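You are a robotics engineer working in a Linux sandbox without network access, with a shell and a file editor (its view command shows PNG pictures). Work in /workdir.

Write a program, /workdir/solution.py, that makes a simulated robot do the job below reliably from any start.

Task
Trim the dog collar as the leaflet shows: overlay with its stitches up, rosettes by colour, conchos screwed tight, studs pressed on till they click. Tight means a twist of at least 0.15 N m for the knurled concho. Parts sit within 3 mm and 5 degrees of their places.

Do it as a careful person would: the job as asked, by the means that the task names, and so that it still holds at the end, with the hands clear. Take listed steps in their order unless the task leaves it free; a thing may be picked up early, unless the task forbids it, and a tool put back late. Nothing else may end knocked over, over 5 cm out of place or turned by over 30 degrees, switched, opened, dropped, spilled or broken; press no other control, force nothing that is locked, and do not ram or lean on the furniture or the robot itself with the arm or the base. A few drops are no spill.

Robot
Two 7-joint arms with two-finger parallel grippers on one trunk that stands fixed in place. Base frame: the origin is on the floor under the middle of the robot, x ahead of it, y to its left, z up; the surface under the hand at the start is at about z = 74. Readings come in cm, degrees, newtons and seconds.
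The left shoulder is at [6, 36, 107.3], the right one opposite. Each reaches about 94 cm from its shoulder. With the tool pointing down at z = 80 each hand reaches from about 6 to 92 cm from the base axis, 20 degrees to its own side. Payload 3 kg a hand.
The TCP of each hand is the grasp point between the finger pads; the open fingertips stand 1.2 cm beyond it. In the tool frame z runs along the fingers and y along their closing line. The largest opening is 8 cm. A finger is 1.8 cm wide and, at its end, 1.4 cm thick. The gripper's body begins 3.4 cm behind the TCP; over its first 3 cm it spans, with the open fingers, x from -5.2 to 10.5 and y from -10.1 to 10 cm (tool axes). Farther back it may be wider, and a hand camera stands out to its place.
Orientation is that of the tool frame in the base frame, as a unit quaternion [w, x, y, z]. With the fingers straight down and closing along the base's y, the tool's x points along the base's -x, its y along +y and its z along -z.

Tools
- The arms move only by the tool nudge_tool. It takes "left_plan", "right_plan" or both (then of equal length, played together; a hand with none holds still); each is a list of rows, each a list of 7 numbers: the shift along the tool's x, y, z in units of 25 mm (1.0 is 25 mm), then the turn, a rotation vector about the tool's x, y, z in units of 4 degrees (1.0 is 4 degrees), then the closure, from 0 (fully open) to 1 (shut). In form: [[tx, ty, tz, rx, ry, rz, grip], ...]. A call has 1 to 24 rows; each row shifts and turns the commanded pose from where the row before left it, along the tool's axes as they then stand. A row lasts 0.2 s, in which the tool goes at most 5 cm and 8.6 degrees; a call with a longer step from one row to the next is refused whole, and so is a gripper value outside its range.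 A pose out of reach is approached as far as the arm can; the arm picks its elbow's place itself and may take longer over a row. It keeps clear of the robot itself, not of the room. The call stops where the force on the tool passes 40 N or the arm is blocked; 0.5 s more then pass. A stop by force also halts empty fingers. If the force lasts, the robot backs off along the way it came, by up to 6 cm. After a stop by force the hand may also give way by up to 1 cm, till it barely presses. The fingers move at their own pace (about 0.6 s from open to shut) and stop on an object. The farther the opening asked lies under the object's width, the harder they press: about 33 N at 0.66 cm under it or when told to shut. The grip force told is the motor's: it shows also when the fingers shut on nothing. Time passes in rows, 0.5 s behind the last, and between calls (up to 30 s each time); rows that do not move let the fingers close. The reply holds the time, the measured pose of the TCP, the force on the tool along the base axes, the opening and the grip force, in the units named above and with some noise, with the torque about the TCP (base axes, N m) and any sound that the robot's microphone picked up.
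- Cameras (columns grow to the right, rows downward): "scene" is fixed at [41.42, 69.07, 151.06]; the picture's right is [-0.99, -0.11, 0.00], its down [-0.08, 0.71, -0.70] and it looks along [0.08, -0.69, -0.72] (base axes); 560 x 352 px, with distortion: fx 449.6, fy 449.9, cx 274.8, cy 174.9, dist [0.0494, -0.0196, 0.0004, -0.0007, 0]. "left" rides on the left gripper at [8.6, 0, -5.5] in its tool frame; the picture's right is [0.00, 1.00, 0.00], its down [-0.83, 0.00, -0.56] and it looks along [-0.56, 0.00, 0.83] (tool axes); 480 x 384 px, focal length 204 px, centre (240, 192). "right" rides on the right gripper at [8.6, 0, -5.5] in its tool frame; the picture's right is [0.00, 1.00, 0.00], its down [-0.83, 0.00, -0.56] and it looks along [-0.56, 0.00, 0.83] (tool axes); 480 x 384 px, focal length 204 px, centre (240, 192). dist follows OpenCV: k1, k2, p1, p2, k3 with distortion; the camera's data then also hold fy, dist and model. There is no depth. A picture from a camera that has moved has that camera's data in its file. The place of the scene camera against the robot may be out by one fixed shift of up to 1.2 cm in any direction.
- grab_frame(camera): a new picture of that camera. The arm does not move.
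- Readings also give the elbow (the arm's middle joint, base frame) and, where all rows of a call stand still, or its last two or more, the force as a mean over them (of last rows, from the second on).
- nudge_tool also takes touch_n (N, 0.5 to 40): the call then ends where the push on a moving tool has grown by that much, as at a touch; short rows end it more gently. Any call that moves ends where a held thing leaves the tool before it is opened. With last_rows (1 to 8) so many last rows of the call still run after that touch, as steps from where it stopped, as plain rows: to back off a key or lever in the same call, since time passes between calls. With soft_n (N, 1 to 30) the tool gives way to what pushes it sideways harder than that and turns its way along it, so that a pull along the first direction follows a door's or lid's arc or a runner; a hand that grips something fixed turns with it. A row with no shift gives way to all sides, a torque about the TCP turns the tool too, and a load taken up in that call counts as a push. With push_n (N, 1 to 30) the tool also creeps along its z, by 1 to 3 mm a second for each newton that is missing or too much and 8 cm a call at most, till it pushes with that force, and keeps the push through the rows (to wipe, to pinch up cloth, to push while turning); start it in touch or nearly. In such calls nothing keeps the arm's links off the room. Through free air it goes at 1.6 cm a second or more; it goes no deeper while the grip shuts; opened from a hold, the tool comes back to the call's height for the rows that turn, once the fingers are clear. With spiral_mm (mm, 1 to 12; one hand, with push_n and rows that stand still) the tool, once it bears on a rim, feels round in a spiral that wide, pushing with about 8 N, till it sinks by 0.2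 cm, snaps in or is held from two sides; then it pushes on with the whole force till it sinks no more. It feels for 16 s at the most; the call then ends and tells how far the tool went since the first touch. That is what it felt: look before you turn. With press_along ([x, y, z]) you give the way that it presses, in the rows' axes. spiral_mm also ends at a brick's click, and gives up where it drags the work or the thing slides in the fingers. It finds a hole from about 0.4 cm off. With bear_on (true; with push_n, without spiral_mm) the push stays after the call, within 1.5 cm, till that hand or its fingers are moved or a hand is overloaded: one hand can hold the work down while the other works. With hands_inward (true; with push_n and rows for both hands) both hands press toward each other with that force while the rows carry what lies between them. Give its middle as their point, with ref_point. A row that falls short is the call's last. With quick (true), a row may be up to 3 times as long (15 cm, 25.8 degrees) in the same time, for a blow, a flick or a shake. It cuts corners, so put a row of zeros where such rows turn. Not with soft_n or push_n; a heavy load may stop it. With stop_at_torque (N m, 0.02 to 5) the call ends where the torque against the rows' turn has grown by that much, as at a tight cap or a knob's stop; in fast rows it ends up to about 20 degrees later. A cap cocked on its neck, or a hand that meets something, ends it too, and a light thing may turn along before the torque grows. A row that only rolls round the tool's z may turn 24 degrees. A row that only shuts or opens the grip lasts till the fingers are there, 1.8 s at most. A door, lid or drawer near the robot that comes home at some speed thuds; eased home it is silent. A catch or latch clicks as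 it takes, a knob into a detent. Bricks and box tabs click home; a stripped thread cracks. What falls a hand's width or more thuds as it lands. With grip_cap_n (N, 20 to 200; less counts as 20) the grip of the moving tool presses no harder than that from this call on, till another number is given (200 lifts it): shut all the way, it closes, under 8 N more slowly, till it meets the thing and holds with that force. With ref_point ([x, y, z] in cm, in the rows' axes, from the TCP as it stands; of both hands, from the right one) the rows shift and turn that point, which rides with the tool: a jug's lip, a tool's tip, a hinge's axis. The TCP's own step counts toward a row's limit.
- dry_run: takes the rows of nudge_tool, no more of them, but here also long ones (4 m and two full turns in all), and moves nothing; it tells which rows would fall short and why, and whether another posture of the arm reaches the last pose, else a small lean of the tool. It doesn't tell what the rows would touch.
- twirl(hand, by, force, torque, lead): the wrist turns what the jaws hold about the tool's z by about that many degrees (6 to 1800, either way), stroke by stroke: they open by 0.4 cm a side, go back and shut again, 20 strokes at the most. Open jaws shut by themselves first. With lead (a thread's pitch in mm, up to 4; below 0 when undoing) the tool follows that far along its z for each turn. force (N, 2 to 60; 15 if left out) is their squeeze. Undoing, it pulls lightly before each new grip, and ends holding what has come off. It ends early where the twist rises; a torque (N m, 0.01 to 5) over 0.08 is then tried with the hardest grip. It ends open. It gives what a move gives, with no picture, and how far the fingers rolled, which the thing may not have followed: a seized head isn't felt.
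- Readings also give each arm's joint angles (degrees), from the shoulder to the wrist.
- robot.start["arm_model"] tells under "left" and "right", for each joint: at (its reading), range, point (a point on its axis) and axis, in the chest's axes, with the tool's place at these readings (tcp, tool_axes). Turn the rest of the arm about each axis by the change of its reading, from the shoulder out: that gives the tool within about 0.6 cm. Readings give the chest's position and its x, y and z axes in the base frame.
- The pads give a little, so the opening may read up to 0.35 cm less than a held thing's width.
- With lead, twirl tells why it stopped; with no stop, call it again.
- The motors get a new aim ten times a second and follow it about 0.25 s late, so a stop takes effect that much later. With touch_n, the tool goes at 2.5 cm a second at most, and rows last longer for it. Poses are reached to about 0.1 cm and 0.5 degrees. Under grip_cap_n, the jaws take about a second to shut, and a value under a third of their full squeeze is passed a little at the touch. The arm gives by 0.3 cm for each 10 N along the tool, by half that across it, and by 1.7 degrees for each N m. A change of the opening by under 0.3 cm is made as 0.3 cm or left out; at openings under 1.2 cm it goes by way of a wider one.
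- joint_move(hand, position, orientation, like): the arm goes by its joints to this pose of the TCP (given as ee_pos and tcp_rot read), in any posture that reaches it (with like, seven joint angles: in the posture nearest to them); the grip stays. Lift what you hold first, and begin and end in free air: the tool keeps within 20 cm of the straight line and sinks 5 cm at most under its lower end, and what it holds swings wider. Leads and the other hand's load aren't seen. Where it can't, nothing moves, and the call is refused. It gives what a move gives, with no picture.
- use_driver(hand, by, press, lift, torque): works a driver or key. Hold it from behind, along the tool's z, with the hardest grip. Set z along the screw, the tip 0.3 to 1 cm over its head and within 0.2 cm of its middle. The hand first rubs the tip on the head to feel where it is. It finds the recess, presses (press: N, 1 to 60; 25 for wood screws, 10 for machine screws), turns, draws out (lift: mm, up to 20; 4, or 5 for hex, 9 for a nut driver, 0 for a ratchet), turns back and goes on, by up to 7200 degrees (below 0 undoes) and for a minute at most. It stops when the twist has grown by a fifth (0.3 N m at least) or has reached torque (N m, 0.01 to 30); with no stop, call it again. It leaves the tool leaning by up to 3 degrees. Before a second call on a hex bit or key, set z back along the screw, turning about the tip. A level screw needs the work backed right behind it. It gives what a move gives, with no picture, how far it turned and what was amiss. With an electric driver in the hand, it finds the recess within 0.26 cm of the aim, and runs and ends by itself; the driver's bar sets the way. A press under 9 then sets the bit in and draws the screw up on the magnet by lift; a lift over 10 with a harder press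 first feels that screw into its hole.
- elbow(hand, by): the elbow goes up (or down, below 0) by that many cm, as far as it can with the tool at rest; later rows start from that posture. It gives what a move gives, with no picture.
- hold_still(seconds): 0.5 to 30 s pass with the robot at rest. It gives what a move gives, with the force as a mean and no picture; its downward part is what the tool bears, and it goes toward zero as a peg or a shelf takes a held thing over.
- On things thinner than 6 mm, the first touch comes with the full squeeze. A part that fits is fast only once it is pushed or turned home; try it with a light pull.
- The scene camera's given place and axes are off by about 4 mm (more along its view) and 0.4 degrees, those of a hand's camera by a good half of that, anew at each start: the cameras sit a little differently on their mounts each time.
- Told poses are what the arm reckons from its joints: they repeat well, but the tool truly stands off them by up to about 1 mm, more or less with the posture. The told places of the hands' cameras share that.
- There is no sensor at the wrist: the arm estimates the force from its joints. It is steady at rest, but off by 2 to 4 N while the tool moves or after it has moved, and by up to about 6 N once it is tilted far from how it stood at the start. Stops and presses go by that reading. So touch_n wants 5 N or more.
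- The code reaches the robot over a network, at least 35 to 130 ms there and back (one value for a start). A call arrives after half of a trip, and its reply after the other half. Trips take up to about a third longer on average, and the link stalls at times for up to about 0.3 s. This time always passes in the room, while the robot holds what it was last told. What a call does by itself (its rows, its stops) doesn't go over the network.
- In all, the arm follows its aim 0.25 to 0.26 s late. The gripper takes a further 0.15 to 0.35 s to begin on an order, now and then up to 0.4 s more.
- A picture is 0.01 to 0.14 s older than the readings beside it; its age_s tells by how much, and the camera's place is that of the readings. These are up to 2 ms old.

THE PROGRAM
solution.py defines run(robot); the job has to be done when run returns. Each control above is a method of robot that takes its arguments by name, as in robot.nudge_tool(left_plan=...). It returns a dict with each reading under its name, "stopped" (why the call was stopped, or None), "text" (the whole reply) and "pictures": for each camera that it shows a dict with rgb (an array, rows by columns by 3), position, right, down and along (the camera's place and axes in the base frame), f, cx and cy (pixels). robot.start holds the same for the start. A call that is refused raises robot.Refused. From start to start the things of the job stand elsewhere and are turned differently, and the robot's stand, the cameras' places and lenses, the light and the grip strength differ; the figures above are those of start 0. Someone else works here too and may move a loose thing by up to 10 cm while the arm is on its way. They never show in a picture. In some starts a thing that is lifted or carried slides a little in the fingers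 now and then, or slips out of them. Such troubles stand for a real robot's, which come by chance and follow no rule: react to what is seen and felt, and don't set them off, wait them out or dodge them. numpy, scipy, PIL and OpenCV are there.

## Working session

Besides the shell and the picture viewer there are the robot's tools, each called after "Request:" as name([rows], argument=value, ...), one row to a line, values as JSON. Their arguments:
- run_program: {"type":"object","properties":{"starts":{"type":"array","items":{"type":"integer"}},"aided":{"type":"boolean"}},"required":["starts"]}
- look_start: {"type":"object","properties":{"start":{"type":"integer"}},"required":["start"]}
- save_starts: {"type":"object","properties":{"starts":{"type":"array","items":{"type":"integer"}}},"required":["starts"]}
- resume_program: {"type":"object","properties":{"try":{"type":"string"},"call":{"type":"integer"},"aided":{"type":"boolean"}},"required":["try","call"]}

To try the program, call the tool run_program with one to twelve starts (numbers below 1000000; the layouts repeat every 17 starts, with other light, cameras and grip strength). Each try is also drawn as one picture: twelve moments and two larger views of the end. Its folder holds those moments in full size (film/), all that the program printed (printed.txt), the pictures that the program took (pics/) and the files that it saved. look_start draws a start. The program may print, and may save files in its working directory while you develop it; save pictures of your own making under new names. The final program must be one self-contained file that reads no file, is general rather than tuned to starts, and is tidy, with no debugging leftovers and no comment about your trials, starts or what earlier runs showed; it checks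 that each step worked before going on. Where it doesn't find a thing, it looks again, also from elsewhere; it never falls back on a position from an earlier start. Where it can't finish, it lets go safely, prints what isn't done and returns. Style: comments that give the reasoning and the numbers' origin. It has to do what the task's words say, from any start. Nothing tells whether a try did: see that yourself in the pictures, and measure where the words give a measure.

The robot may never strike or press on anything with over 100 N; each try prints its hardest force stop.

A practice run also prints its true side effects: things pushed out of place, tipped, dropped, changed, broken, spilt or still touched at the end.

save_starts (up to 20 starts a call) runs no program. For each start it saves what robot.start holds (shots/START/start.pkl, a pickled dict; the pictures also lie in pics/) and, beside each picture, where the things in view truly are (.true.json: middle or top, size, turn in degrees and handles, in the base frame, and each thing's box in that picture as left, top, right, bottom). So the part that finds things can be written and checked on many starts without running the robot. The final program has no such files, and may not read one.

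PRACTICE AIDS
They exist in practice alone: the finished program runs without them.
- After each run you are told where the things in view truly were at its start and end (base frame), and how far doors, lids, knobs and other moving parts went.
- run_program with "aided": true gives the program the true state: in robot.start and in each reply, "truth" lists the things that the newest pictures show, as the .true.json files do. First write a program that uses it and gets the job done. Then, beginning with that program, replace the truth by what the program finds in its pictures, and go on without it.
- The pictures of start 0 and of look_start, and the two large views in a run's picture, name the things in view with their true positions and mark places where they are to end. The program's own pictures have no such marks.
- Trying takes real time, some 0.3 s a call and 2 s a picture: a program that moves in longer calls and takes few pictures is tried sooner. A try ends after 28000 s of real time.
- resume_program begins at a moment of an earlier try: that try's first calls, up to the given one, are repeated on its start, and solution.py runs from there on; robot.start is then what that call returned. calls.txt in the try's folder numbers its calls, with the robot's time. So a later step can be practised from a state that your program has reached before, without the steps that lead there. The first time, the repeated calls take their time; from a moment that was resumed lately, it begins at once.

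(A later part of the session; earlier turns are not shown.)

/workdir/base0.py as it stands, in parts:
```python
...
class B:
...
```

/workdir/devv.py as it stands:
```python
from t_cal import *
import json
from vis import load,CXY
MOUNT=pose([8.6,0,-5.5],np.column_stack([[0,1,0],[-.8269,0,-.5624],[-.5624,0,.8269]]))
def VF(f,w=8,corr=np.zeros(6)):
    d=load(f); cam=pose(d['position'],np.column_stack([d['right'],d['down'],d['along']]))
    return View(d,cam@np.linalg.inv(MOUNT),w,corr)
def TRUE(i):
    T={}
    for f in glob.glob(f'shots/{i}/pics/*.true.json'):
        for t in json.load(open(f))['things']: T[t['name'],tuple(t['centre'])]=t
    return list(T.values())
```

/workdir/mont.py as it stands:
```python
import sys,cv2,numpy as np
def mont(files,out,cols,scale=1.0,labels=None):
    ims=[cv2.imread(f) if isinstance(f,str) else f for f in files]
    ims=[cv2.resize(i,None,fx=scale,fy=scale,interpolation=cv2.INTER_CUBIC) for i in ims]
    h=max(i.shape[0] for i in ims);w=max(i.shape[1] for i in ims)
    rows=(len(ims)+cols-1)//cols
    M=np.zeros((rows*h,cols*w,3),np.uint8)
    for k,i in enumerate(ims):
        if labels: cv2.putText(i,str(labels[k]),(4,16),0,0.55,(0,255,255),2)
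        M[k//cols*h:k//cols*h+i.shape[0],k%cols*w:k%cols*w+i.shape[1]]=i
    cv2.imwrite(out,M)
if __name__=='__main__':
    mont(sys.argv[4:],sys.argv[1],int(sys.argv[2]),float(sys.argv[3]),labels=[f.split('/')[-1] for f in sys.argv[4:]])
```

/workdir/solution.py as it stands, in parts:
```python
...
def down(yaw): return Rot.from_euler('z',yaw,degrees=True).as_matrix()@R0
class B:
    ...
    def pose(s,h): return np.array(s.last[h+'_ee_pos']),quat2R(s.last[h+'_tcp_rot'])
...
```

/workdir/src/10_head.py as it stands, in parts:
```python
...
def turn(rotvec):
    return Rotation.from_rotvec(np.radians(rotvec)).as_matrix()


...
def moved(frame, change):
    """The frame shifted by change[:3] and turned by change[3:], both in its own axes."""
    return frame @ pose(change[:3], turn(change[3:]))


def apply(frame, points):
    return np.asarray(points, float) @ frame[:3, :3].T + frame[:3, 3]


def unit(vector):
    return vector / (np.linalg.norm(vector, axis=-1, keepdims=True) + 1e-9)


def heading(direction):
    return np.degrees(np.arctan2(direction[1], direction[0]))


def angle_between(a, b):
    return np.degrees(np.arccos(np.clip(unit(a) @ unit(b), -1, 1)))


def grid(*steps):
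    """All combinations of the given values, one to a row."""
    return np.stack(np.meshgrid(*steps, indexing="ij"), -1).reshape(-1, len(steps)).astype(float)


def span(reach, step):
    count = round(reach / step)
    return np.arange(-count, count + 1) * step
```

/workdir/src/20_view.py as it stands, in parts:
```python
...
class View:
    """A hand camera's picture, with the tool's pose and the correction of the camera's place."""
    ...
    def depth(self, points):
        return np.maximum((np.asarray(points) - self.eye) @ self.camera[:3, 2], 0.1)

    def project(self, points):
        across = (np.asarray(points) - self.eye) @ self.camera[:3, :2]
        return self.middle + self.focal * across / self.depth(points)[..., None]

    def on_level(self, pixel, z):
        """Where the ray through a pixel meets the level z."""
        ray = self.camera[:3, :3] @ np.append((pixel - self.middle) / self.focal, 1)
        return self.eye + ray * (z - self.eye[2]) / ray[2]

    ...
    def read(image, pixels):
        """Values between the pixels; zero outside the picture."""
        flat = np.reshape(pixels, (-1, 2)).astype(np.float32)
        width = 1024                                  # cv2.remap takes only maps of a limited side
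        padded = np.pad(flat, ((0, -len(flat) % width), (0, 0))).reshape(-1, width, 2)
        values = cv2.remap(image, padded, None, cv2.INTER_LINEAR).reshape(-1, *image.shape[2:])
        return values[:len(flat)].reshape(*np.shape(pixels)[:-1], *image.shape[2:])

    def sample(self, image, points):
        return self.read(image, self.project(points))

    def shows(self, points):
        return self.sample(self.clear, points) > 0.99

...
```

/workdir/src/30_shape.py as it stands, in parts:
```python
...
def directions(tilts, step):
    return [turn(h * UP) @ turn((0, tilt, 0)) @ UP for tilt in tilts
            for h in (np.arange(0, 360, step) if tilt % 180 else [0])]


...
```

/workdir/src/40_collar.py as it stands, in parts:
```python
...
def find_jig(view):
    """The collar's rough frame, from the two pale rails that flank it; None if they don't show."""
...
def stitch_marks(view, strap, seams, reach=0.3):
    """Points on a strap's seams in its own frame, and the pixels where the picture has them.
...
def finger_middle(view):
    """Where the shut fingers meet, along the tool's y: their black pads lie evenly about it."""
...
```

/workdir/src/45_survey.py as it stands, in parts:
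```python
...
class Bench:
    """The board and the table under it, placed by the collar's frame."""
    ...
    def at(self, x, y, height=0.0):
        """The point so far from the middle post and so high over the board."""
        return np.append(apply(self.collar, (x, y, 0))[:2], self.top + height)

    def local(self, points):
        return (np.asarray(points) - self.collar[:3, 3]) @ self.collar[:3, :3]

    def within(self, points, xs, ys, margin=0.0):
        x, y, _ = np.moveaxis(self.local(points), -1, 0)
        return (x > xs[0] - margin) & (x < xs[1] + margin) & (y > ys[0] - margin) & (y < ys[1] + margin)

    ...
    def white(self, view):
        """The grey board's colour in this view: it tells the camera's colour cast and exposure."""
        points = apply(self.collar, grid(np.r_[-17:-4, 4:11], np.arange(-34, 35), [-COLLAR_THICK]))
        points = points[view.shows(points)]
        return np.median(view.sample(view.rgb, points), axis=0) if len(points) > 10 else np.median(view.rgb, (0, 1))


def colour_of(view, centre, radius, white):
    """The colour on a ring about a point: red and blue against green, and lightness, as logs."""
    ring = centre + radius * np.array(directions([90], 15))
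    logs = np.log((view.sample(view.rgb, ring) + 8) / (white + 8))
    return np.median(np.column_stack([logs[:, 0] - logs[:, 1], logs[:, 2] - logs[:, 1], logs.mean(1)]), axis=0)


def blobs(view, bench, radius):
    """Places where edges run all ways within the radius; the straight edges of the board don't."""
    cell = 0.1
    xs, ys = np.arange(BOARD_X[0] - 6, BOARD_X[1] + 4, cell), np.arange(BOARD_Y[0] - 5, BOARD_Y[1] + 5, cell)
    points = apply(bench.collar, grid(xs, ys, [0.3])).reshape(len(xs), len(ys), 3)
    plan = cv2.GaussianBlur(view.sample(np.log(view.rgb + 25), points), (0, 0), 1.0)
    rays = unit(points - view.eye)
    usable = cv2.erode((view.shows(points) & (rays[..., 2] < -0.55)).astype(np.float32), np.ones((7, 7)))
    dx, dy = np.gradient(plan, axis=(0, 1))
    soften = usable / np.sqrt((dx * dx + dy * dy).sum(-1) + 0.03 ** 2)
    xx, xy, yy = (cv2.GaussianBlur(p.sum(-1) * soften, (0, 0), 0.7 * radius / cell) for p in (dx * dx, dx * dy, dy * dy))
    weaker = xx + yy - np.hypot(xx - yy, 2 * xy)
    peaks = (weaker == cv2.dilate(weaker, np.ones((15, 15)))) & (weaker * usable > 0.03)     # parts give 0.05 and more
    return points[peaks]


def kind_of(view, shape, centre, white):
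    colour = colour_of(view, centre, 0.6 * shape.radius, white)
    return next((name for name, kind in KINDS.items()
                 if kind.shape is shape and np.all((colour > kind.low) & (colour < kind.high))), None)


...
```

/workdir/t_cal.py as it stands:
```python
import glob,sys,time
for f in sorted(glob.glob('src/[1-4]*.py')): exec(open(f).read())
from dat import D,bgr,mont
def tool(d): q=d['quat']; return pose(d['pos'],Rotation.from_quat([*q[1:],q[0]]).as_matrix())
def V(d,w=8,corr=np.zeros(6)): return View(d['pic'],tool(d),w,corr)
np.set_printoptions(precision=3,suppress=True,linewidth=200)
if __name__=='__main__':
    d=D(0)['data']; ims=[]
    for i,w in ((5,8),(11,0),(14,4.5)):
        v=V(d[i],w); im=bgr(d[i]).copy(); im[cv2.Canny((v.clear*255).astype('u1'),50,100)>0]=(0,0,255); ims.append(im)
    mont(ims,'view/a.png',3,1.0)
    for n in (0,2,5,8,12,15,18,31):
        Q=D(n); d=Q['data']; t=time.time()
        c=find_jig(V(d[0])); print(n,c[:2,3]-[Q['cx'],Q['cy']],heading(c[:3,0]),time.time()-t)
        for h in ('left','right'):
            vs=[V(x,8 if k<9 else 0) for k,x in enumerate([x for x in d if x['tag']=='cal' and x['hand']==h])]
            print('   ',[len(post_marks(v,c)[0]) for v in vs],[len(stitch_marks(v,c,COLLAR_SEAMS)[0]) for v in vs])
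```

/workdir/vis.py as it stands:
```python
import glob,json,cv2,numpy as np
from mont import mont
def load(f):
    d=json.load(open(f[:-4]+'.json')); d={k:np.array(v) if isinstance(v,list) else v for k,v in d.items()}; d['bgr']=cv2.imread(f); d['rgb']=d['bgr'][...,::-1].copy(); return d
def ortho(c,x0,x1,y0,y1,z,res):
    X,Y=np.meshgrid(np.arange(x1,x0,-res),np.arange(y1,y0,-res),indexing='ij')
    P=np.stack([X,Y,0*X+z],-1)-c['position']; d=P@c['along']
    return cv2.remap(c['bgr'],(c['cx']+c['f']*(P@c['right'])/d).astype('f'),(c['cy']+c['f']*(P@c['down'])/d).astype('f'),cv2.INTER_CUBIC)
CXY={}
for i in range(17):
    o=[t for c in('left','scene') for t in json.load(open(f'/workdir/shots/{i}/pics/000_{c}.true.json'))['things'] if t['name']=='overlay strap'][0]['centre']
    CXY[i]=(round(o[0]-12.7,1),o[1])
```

```bash
cd /workdir && cat > src/50_arm.py <<'E'
# ---------------------------------------------------------------- the arms
class Trouble(Exception):
    """Something went amiss that a new look and a new attempt may put right."""


class Stuck(Exception):
    """The job can't go on."""


FINGERTIP = 1.2                 # beyond the TCP
CAMERA_OUT = 8.6                # the hand camera's place along the tool's x
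REACH = 79.5                    # from the shoulder, seen from above, with the fingers down at the board
TRAVEL = 5.6                    # TCP over the board: the fingertips clear mounted conchos by 1.7 cm


def aim(place, yaw, pitch=0.0):
    """A tool pose with the fingers down. At yaw 0 the camera is on the robot's side; pitch lifts it."""
    return pose(place, turn(yaw * UP) @ np.diag([-1.0, 1.0, -1.0]) @ turn((0, pitch, 0)))


def raised(tool, by):
    return pose(tool[:3, 3] + by * UP, tool[:3, :3])


class Arm:
    def __init__(self, robot, name):
        self.robot, self.name = robot, name
        self.side = 1 if name == "left" else -1
        self.shoulder = np.array([6.0, 36.0 * self.side])
        self.reply = robot.start
        self.closure = 0.0
        self.held_width = None
        self.correction = np.zeros(6)       # of the camera's place
        self.middle = 0.0                   # of the fingers, from the told TCP along the tool's y
        self.bench = None                   # as this arm reckons it; the two differ by a mm or two

    def reading(self, name):
        return self.reply[f"{self.name}_{name}"]

    @property
    def tool(self):
        w, x, y, z = self.reading("tcp_rot")
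        return pose(self.reading("ee_pos"), Rotation.from_quat([x, y, z, w]).as_matrix()) @ pose((0, self.middle, 0))

    def yaw_of(self, tool):
        """The tool's yaw, counted within the wrist's range: that is wide on the arm's own side."""
        return self.side * ((self.side * (heading(tool[:3, 1]) - 90) + 250) % 360 - 250)

    def stretch(self, point):
        return np.linalg.norm(point[:2] - self.shoulder)

    def rows_to(self, target, step):
        """Rows from the measured pose, so that each call also takes out the last one's error."""
        start, end = (frame @ pose((0, -self.middle, 0)) for frame in (self.tool, target))
        shift = end[:3, 3] - start[:3, 3]
        rotvec = Rotation.from_matrix(start[:3, :3].T @ end[:3, :3]).as_rotvec(degrees=True)
        count = int(max(np.linalg.norm(shift) / step, np.linalg.norm(rotvec) / 8)) + 1
        return [[*map(float, shift @ start[:3, :3] @ turn(rotvec * k / count) / count / 2.5),
                 *map(float, rotvec / count / 4), self.closure] for k in range(count)]

    def play(self, rows, **options):
        """Run the rows; True if a touch or force stopped them."""
        for first in range(0, len(rows), 24):
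            self.reply = self.robot.nudge_tool(**{f"{self.name}_plan": rows[first:first + 24]}, **options)
            self.check_hold()
            if self.reply["stopped"]:
                return True
        return False

    def check_hold(self):
        if self.held_width and self.reading("grip_width") < self.held_width - 0.5:
            self.held_width = None
            raise Trouble("the part slipped out of the fingers")

    def still(self, count=1):
        return [[0, 0, 0, 0, 0, 0, self.closure]] * count

    def move(self, target, step=4.5):
        if self.play(self.rows_to(target, step)):
            raise Trouble(f"the {self.name} arm was stopped: {self.reply['stopped']}")

    def feel(self, target, force=7, step=0.2):
        """Move slowly till a touch; the force reading is off by up to 4 N, so 7 N is the least to trust."""
        return self.play(self.rows_to(target, step), touch_n=force)

    def travel(self, target):
        """Up, across and down, so that the hand passes over everything on the board."""
        start = self.tool
        height = (self.bench.top if self.bench else TABLE_Z + BOARD_THICK) + TRAVEL
        if max(angle_between(frame[:3, 2], -UP) for frame in (start, target)) > 10:
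            height += 2.5                             # a leaning hand's body hangs lower than its fingers
        if start[2, 3] < height - 0.5:
            self.move(raised(start, height - start[2, 3]))
        over = raised(target, max(height - target[2, 3], 0))
        yaws = self.yaw_of(start), self.yaw_of(target)
        if abs(yaws[1] - yaws[0]) > 140:              # the short way round may be past the wrist's stop
            self.move(aim((self.tool[:3, 3] + over[:3, 3]) / 2, np.mean(yaws)))
        self.move(over)
        if over[2, 3] > target[2, 3] + 0.1:
            self.move(target)

    def close_in(self, target, height):
        """Come down to this height over the target.

        Friction swallows moves under a mm, so sideways errors are taken out along with the steps down.
        """
        for extra in (1.0, 0.5, 0.0):
            self.move(raised(target, height + extra), step=2)

    def open(self, width):
        self.held_width = None
        self.closure = 1 - width / 8
        self.play(self.still())

    def shut(self):
        self.closure = 1.0
        self.play(self.still(2))
        return self.reading("grip_width")

    def look(self):
        # A picture is up to 0.14 s older than its pose, so the arm has to be quite at rest.
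        self.play(self.still())
        picture = self.robot.grab_frame(camera=self.name)["pictures"][self.name]
        return View(picture, self.tool, self.reading("grip_width"), self.correction)

    def look_from(self, place, yaw):
        """A view from this place of the TCP, or from the nearest one within reach."""
        place = np.array(place, float)
        place[:2] = self.shoulder + (place[:2] - self.shoulder) * min(1, REACH / self.stretch(place))
        self.travel(aim(place, yaw))
        return self.look()

    def park(self):
        """Aside and well over the table, out of the other arm's way."""
        self.travel(raised(self.tool, 4))
        self.travel(aim((28, 48 * self.side, 102), 0))


E
cat > dev_log.py <<'E'


# ======== dev only ========
import sys, time
np.set_printoptions(precision=2, suppress=True, linewidth=200)
def devlog():
    sys.stdout = open("log.txt", "w", buffering=1)
def tell(arm, tag):
    L = arm.reply
    extra = [l for l in L['text'].split('\n') if not l.split(':')[0] in L and not l.startswith(('left_', 'right_', 'chest', 'truth'))]
    print('t%.0f' % L['t'], arm.name[0], tag, arm.reading('ee_pos'), 'F', arm.reading('force'), 'w', arm.reading('grip_width'), arm.reading('grasp_force'), 'stop', L['stopped'], L.get('heard', ''), extra or '')
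E
cat > exp1.py <<'E'
def run(robot):
    devlog()
    L,R=Arm(robot,'left'),Arm(robot,'right')
    L.park(); R.park(); tell(L,'park'); tell(R,'park'); print(L.reading('joint angles'),R.reading('joint angles'),L.reading('elbow'))
    robot.grab_frame(camera='scene')
    o=[t for t in robot.start['truth'] if t['name']=='overlay strap'][0]['centre']; cx,cy=o[0]-12.7,o[1]
    R.open(2.4)
    for pitch,dx in ((0,-10),(20,-14),(35,-14),(45,-14),(55,-15),(65,-16),(-15,-6),(-25,-6),(-35,-6),(-45,-6)):
        T=aim((cx+dx,cy-30,83),0,pitch)
        R.travel(T)
        R.feel(raised(T,-7.5),step=0.25); tell(R,f'pitch {pitch}')
        print('   height %.2f'%(R.tool[2,3]-75.4),'torque',R.reading('ft_torque'),'joints',R.reading('joint angles'))
        if pitch in(55,-35): robot.grab_frame(camera='scene')
    R.park()
    rows=L.rows_to(aim((cx-21,cy+17,76),0,-40),50)
    try: print(robot.dry_run(left_plan=rows))
    except Exception as e: print(e)
    rows=L.rows_to(aim((cx+40,cy+17,76),0,40),50)
    try: print(robot.dry_run(left_plan=rows))
    except Exception as e: print(e)
E
cat src/[1-5]*.py dev_log.py exp1.py > solution.py
```

```text
(no output)
```

Request:
run_program(starts=[13], aided=true)

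```text
start 13: the program ran to its end; ended at 109 s after 60 calls; force stops 2, the hardest at 40 N; side effects: none; picture: runs/011_start13/film.png
truly, at the start (base frame, cm): overlay strap middle [69.7, 1.5, 76.3], turned -90.0 degrees; teal leather rosette middle [64.0, 23.5, 76.4], turned -90.0 degrees; red leather rosette middle [64.0, -12.5, 76.4], turned -90.0 degrees; cream leather rosette middle [64.0, -20.5, 76.4], turned -90.0 degrees; red leather rosette middle [64.0, 15.5, 76.4], turned -90.0 degrees; teal leather rosette middle [64.0, 7.5, 76.4], turned -90.0 degrees; knurled concho middle [46.9, 32.2, 76.1], turned -41.0 degrees; knurled concho middle [50.8, 17.3, 76.1], turned -94.0 degrees; knurled concho middle [48.4, 9.9, 76.1], turned 89.0 degrees; knurled concho middle [42.1, 18.1, 76.1], turned 112.0 degrees; knurled concho middle [42.4, 11.0, 76.1], turned -160.0 degrees; brass stud middle [46.2, -9.6, 76.0], turned -24.0 degrees; brass stud middle [52.3, -13.4, 76.0], turned -46.0 degrees; brass stud middle [50.0, -16.5, 76.0], turned 90.0 degrees; brass stud middle [41.6, -5.9, 76.0], turned -114.0 degrees; brass stud middle [40.6, -13.2, 76.0], turned 167.0 degrees
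truly, at the end (base frame, cm): overlay strap middle [69.7, 1.5, 76.3], turned -90.0 degrees; teal leather rosette middle [64.0, 23.5, 76.4], turned -90.0 degrees; red leather rosette middle [64.0, -12.5, 76.4], turned -90.0 degrees; cream leather rosette middle [64.0, -20.5, 76.4], turned -90.0 degrees; red leather rosette middle [64.0, 15.5, 76.4], turned -90.0 degrees; teal leather rosette middle [64.0, 7.5, 76.4], turned -90.0 degrees; knurled concho middle [46.9, 32.2, 76.1], turned -41.0 degrees; knurled concho middle [50.8, 17.3, 76.1], turned -94.0 degrees; knurled concho middle [48.4, 9.9, 76.1], turned 89.0 degrees; knurled concho middle [42.1, 18.1, 76.1], turned 112.0 degrees; knurled concho middle [42.4, 11.0, 76.1], turned -160.0 degrees; brass stud middle [46.2, -9.6, 76.0], turned -24.0 degrees; brass stud middle [52.3, -13.4, 76.0], turned -46.0 degrees; brass stud middle [50.0, -16.5, 76.0], turned 90.0 degrees; brass stud middle [41.6, -5.9, 76.0], turned -114.0 degrees; brass stud middle [40.6, -13.2, 76.0], turned 167.0 degrees
```

```bash
cd /workdir && cut -c1-700 runs/011_start13/log.txt; ls runs/011_start13/pics; python3 mont.py view/a.png 3 1.0 $(ls runs/011_start13/pics/*_scene.png | tail -3)
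```

```text
t4 l park [27.95, 47.95, 101.96] F [0.9, -0.8, 1.4] w 8.0 0.0 stop None  
t7 r park [28.04, -47.88, 102.09] F [-0.2, 0.7, -0.2] w 8.0 0.0 stop None  
[-10.2, -59.7, -19.7, 171.5, -18.1, 67.7, -13.4] [-11.5, -59.3, -18.0, 171.4, -16.7, 67.5, -14.4] [-17.51, 34.61, 129.89]
t18 r pitch 0 [47.16, -28.56, 76.63] F [-0.8, 1.3, -0.3] w 2.38 0.0 stop stopped in row 4 (right hand): the force on the tool passed its limit at 40 N (the readings are from after the stop); the commanded pose is now the measured one  
   height 1.23 torque [-0.24, -0.08, 0.08] joints [12.8, 20.7, -1.7, 150.3, 3.8, 9.1, 7.3]
t27 r pitch 20 [42.99, -28.5, 76.85] F [-0.1, -0.6, 0.3] w 2.38 0.0 stop stopped in row 3 (right hand): the force on the tool changed by as much as was asked; the commanded pose now lies on the row's line, as far along as the tool got  
   height 1.45 torque [-0.02, -0.04, -0.02] joints [12.5, 20.0, -1.6, 144.7, 7.6, 35.7, 3.8]
t37 r pitch 35 [43.08, -28.51, 76.91] F [0.4, -0.5, 1.1] w 2.39 0.0 stop stopped in row 3 (right hand): the force on the tool changed by as much as was asked; the commanded pose now lies on the row's line, as far along as the tool got  
   height 1.51 torque [-0.2, -0.18, -0.18] joints [11.2, 26.2, -1.8, 133.5, 7.7, 55.4, 3.0]
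t46 r pitch 45 [42.98, -28.45, 76.9] F [0.4, 0.1, 0.8] w 2.38 0.0 stop stopped in row 2 (right hand): the force on the tool changed by as much as was asked; the commanded pose now lies on the row's line, as far along as the tool got  
   height 1.50 torque [-0.11, -0.06, -0.04] joints [10.4, 31.2, -1.5, 126.2, 7.5, 67.1, 3.1]
t55 r pitch 55 [41.97, -28.48, 77.09] F [0.2, -0.6, 2.1] w 2.38 0.1 stop stopped in row 2 (right hand): the force on the tool changed by as much as was asked; the commanded pose now lies on the row's line, as far along as the tool got  
   height 1.69 torque [-0.12, -0.2, -0.12] joints [9.5, 36.3, -1.1, 119.8, 7.5, 78.9, 3.0]
t63 r pitch 65 [40.92, -28.49, 78.18] F [1.6, 0.5, 1.9] w 2.38 0.1 stop stopped in row 21 (right hand): the force on the tool changed by as much as was asked; the commanded pose now lies on the row's line, as far along as the tool got  
   height 2.78 torque [-0.25, -0.16, -0.03] joints [8.6, 40.0, -0.7, 114.8, 7.5, 89.9, 3.0]
t74 r pitch -15 [51.12, -28.45, 76.82] F [-0.7, -0.2, -1.2] w 2.38 0.0 stop stopped in row 3 (right hand): the force on the tool passed its limit at 40 N (the readings are from after the stop); the commanded pose is now the measured one  
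   height 1.42 torque [0.03, -0.17, -0.01] joints [18.8, 25.7, -9.8, 150.3, -8.9, -10.7, 19.2]
t83 r pitch -25 [51.04, -28.44, 76.87] F [-0.6, -1.3, -0.6] w 2.39 0.1 stop stopped in row 4 (right hand): the force on the tool changed by as much as was asked; the commanded pose now lies on the row's line, as far along as the tool got  
   height 1.47 torque [0.15, -0.1, 0.21] joints [30.9, 31.1, -20.5, 153.2, -9.0, -27.3, 24.0]
t93 r pitch -35 [51.6, -28.2, 79.3] F [-3.0, -0.6, -0.9] w 2.38 0.1 stop None  
   height 3.90 torque [0.1, -0.14, 0.14] joints [38.5, 30.3, -25.1, 155.3, -2.2, -32.5, 21.8]
t103 r pitch -45 [52.02, -27.61, 81.11] F [-2.4, -1.1, 0.2] w 2.38 0.0 stop None  
   height 5.71 torque [0.1, -0.17, 0.3] joints [54.0, 32.0, -37.7, 156.1, -1.3, -32.7, 28.5]
{'stopped': None, 'text': "left hand would fall short: row 1, 2, 3, 4, 5 (row 1: the arm would meet the robot's body; short by 3.1 cm and 3.0 degrees; another posture of the arm reaches the last pose)", 'left hand would fall short': "row 1, 2, 3, 4, 5 (row 1: the arm would meet the robot's body; short by 3.1 cm and 3.0 degrees; another posture of the arm reaches the last pose)", 'truth': [{'name': 'overlay strap', 'centre': [69.7, 1.5, 76.3], 'size': [35.0, 2.6, 0.3], 'yaw': -90.0, 'tilt': 0, 'foot_top_z': [76.2, 76.5]}, {'name': 'teal leather rosette', 'centre': [64.0, 23.5, 76.4], 'size': [3.6, 3.6, 0.4], 'yaw': -90.0, 'tilt': 0, 'foot_top_z': [76.2, 76.6]}, {'name': 'red leather rosette',
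{'stopped': None, 'text': 'left hand would fall short: row 5, 6 (row 5: the arm is stretched; short by 11.3 cm and 5.0 degrees; no clear posture reaches the last pose from here)', 'left hand would fall short': 'row 5, 6 (row 5: the arm is stretched; short by 11.3 cm and 5.0 degrees; no clear posture reaches the last pose from here)', 'truth': [{'name': 'overlay strap', 'centre': [69.7, 1.5, 76.3], 'size': [35.0, 2.6, 0.3], 'yaw': -90.0, 'tilt': 0, 'foot_top_z': [76.2, 76.5]}, {'name': 'teal leather rosette', 'centre': [64.0, 23.5, 76.4], 'size': [3.6, 3.6, 0.4], 'yaw': -90.0, 'tilt': 0, 'foot_top_z': [76.2, 76.6]}, {'name': 'red leather rosette', 'centre': [64.0, -12.5, 76.4], 'size': [3.6, 
000_left.json
000_left.png
000_right.json
000_right.png
000_scene.json
000_scene.png
006_scene.json
006_scene.png
036_scene.json
036_scene.png
060_scene.json
060_scene.png
```

View /workdir/view/a.png

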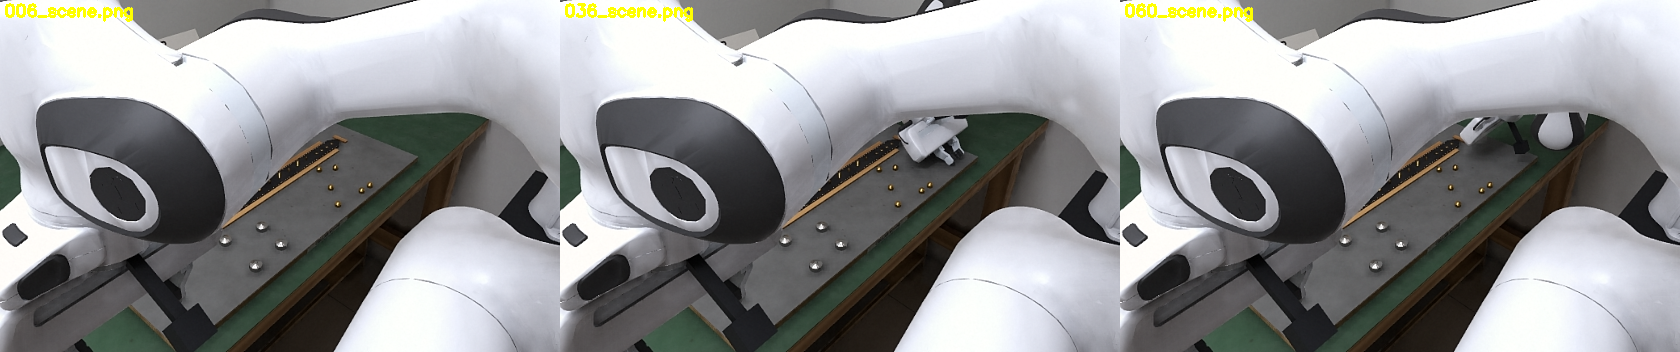

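```bash
cd /workdir
python3 - <<'E'
s=open('src/50_arm.py').read()
s=s.replace("def feel(self, target, force=7, step=0.2):","def feel(self, target, force=7, step=0.1):")
s=s.replace("aim((28, 48 * self.side, 102), 0)","aim((38, 52 * self.side, 100), 0)")
s=s.replace('''    def travel(self, target):''','''    def can_reach(self, target):
        rows = self.rows_to(target, 10)
        return len(rows) <= 24 and f"{self.name} hand would fall short" not in self.robot.dry_run(**{f"{self.name}_plan": rows})

    def travel(self, target):''')
open('src/50_arm.py','w').write(s)
E
cat > src/42_overlay.py <<'E'
def track_collar(view, collar):
    """The collar's frame as this view has it: it can shift by a mm in its jig. None if it doesn't fit."""
    for _ in range(2):
        points, pixels = stitch_marks(view, collar, COLLAR_SEAMS)
        change, share = fit(lambda c: view.project(apply(moved(collar, c), points)) - pixels,
                            [0.2, 0.2, 0.05, 0.1, 0.1, 0.4], 0.4)
        collar = moved(collar, change)
    return collar if len(points) >= 5 and share > 0.6 else None


def logs_of(rgb, white):
    """Red and blue against green, and lightness, as logs and against the grey board."""
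    logs = np.log((rgb + 8) / (white + 8))
    return np.stack([logs[..., 0] - logs[..., 1], logs[..., 2] - logs[..., 1], logs.mean(-1)], -1)


def is_orange(logs):
    """The overlay gives about 0.55 and -0.55; wood and brass are less red, red leather is bluer."""
    return (logs[..., 0] > 0.38) & (logs[..., 1] < -0.25)


def find_overlay(view, bench):
    """The overlay's rough frame, on its top face; None unless its whole length shows."""
    cell = 0.1
    xs, ys = np.arange(BOARD_X[0] - 4, BOARD_X[1] + 1.5, cell), np.arange(*BOARD_Y, cell)
    points = apply(bench.collar, grid(xs, ys, [0.6])).reshape(len(xs), len(ys), 3)
    orange = is_orange(logs_of(view.sample(view.rgb, points), bench.white(view))) & view.shows(points)
    orange = cv2.morphologyEx(orange.astype(np.uint8), cv2.MORPH_CLOSE, np.ones((5, 5)))
    count, labels = cv2.connectedComponents(cv2.morphologyEx(orange, cv2.MORPH_OPEN, np.ones((11, 11))))
    if count < 2:
        return None
    strap = points[labels == 1 + np.bincount(labels.ravel())[1:].argmax()]
    middle = strap.mean(0)
    along = np.linalg.eigh(np.cov(strap.T))[1][:, -1]
    along *= np.sign(along @ bench.collar[:3, 1])
    ends = np.percentile((strap - middle) @ along, (0.3, 99.7))
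    if abs(ends[1] - ends[0] - OVERLAY_SIZE[1]) > 2.5:
        return None
    return pose(middle + ends.mean() * along, turn((heading(along) - 90) * UP))


def hole_marks(view, strap, reach):
    """The overlay's holes in its own frame, and the pixels where the picture has them."""
    holes, pixels = [], []
    shifts = grid(span(reach, 0.04), span(reach, 0.04), [0])
    circle = np.array(directions([90], 45))
    red = np.log(view.rgb[..., 0] + 25)
    for hole in grid([0], np.arange(-5, 6) * POST_PITCH, [0]):
        places = hole + shifts
        if view.depth(apply(strap, hole)) > 20 or view.shows(apply(strap, places)).mean() < 0.6:
            continue
        inside, around = (view.sample(red, apply(strap, places[:, None] + r * circle)) for r in (0.13, 0.45))
        darker = (np.percentile(around, 25, axis=1) - inside.mean(1)) * view.shows(apply(strap, places))
        near = np.linalg.norm(places - places[darker.argmax()], axis=1) < 0.3
        weight = np.maximum(darker - 0.5 * darker.max(), 0) * near
        if darker.max() > 0.12:
            holes.append(hole)
            pixels.append(view.project(apply(strap, weight @ places / weight.sum())))
    return np.reshape(holes, (-1, 3)), np.reshape(pixels, (-1, 2))


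def track_overlay(view, strap):
    """The overlay's frame from its holes, if the given one is right to about a cm; else None."""
    for reach in (1.2, 0.5, 0.3):
        holes, pixels = hole_marks(view, strap, reach)
        change, share = fit(lambda c: view.project(apply(moved(strap, c), holes)) - pixels, [1, 1, 0.5, 2, 0.1, 4], 0.6)
        strap = moved(strap, change)
    return strap if share * len(holes) >= 4 else None


E
cat > src/47_leaflet.py <<'E'
def read_leaflet(view, bench):
    """The rosettes' colours from the buckle on, or None.

    The leaflet draws the collar as it lies on the board: five even-spaced discs on an orange
    strap. Any two coloured discs suggest such a row; the row that the picture bears out wins.
    """
    logs = logs_of(cv2.GaussianBlur(view.rgb, (0, 0), 0.6), bench.white(view))
    red, blue, light = np.moveaxis(logs, -1, 0)
    masks = {"teal rosette": (red < -0.35) & (blue > -0.1),
             "red rosette": (red > 0.4) & (blue > -0.2),
             "cream rosette": (abs(red) < 0.2) & (abs(blue) < 0.3) & (light > 0)}
    masks = {name: mask * view.clear for name, mask in masks.items()}
    orange = cv2.GaussianBlur(((red > 0.2) & (blue < -0.25)) * view.clear, (0, 0), 1.0)
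    discs = []
    for name in ("teal rosette", "red rosette"):
        joined = cv2.morphologyEx(masks[name].astype(np.uint8), cv2.MORPH_CLOSE, np.ones((5, 5)))
        _, _, stats, middles = cv2.connectedComponentsWithStats(joined)
        discs += [m for m, area in zip(middles[1:], stats[1:, cv2.CC_STAT_AREA])
                  if 25 < area < 900 and not bench.within(view.on_level(m, bench.top), BOARD_X, BOARD_Y)]
    circle = np.array(directions([90], 30))[:, :2]
    buckle_way = np.subtract(*view.project([bench.at(0, 1), bench.at(0, 0)]))
    best = (0.55, None)
    for a, b, first, steps in product(discs, discs, range(4), range(1, 5)):
        step = (b - a) / steps
        if first + steps > 4 or not 12 < np.hypot(*step) < 70 or unit(step) @ unit(buckle_way) > -0.8:
            continue
        places = a + (np.arange(5) - first)[:, None] * step
        shares = np.array([view.read(m, places[:, None] + 0.2 * np.hypot(*step) * circle).mean(1) for m in masks.values()])
        between = view.read(orange, np.vstack([places[0] - step / 2, places + step / 2]))
        score = min(shares.max(0).mean(), shares.max(0).min() + 0.3, between.mean() + 0.1)
        if score > best[0]:
            best = (score, [list(masks)[i] for i in shares.argmax(0)])
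    return best[1]


E
python3 - <<'E'
s=open('/workdir/src/45_survey.py').read()
a=s.index('def colour_of'); b=s.index('def blobs')
s=s[:a]+s[b:]
s=s.replace("    colour = colour_of(view, centre, 0.6 * shape.radius, white)\n","    ring = centre + 0.6 * shape.radius * np.array(directions([90], 15))\n    colour = np.median(logs_of(view.sample(view.rgb, ring), white), axis=0)\n")
open('/workdir/src/45_survey.py','w').write(s)
E
cat > t_o.py <<'E'
from devv import *
import pickle
CAL=pickle.load(open('cal.pkl','rb'))
for i in range(17):
    v=VF(sorted(glob.glob(f'runs/00[45]_start{i}/pics/0*.png'))[3]); B=Bench(find_jig(v)); o=find_overlay(v,B); t=time.time(); r=read_leaflet(v,B)
    print(i,None if o is None else (B.local(o[:3,3]).round(1),round(heading(o[:3,0]),1)),r and ''.join(x[0] for x in r),'%.1f'%(time.time()-t))
for (n,h),(corr,col) in CAL.items():
    d=D(n)['data']; B=Bench(col)
    v=V([x for x in d if x['tag']=='overlay' and x['hand']==h][0],4.5,corr)
    o=track_overlay(v,col@pose((13.2,-.6,.9))); ok=o is not None
    v2=V([x for x in d if x['tag']=='cal' and x['hand']==h][9],0,corr); c=track_collar(v2,col)
    print(n,h[0],ok and B.local(o[:3,3]),ok and Rotation.from_matrix(o[:3,:3]).as_rotvec(degrees=True).round(2),ok and len(stitch_marks(v,o,OVERLAY_SEAMS)[0]),'collar',B.local(c[:3,3]))
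E
python3 t_o.py
```

```text
0 (array([12.5,  0.3,  0.6]), np.float64(0.1)) None 0.0
1 (array([12.5,  0.1,  0.6]), np.float64(-0.2)) trcrt 0.0
2 None None 0.0
3 (array([12.4, -0.7,  0.6]), np.float64(0.5)) trcrt 0.0
4 None trcrt 0.0
5 (array([12.7,  0.5,  0.6]), np.float64(0.1)) trcrt 0.0
6 (array([12.4,  0.1,  0.6]), np.float64(-0.2)) trcrt 0.0
7 (array([12.8,  0.2,  0.6]), np.float64(0.1)) trcrt 0.0
8 (array([12.5,  0.1,  0.6]), np.float64(0.3)) trcrt 0.0
9 (array([12.5, -0.2,  0.6]), np.float64(-0.1)) trcrt 0.0
10 (array([12.4, -0.2,  0.6]), np.float64(0.3)) trcrt 0.0
11 (array([12.3, -0.2,  0.6]), np.float64(1.3)) trcrt 0.0
12 (array([12.7,  0.3,  0.6]), np.float64(-0.1)) trcrt 0.1
13 (array([12.4,  0.1,  0.6]), np.float64(-0.0)) rccct 0.0
14 (array([12.2,  0. ,  0.6]), np.float64(0.1)) trcrt 0.0
15 None trcrt 0.0
16 (array([12.7,  0.3,  0.6]), np.float64(0.6)) trcrt 0.0
0 l [12.679  0.018  0.588] [-0.02 -0.14  0.07] 26 collar [-0.005  0.008  0.003]
0 r [12.707 -0.025  0.639] [ 0.1   0.03 -0.08] 23 collar [ 0.003 -0.016  0.031]
2 l [12.707  0.015  0.61 ] [-0.1   0.05  0.1 ] 27 collar [ 0.004 -0.027 -0.024]
2 r [12.693  0.02   0.662] [-0.11  0.04 -0.22] 28 collar [-0.024 -0.012  0.042]
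5 l [12.674  0.071  0.675] [-0.01  0.05 -0.11] 29 collar [-0.     0.013  0.014]
5 r [12.686 -0.009  0.613] [ 0.16 -0.01 -0.06] 27 collar [-0.02  -0.008  0.018]
8 l [12.673  0.03   0.636] [-0.   -0.08  0.06] 25 collar [-0.022  0.004 -0.005]
8 r [12.699 -0.046  0.599] [ 0.07 -0.07 -0.14] 24 collar [-0.01  -0.02   0.006]
12 l [12.699  0.106  0.602] [-0.1  -0.06 -0.25] 27 collar [-0.002 -0.02  -0.002]
12 r [12.673 -0.055  0.592] [ 0.03  0.   -0.04] 23 collar [-0.013 -0.005 -0.021]
15 l [12.687  0.073  0.589] [-0.04 -0.08 -0.09] 30 collar [-0.014  0.015  0.019]
15 r [12.703 -0.062  0.608] [-0.03 -0.02  0.  ] 25 collar [ 0.001 -0.002  0.017]
18 l [12.674  0.085  0.674] [-0.1   0.25 -0.13] 30 collar [0.009 0.005 0.001]
18 r [12.711 -0.047  0.618] [ 0.13 -0.05 -0.06] 25 collar [ 0.002 -0.011 -0.002]
31 l [12.672  0.084  0.591] [-0.12 -0.14 -0.21] 30 collar [0.011 0.026 0.031]
31 r [12.695 -0.069  0.646] [0.02 0.09 0.02] 27 collar [-0.001  0.001  0.036]
```

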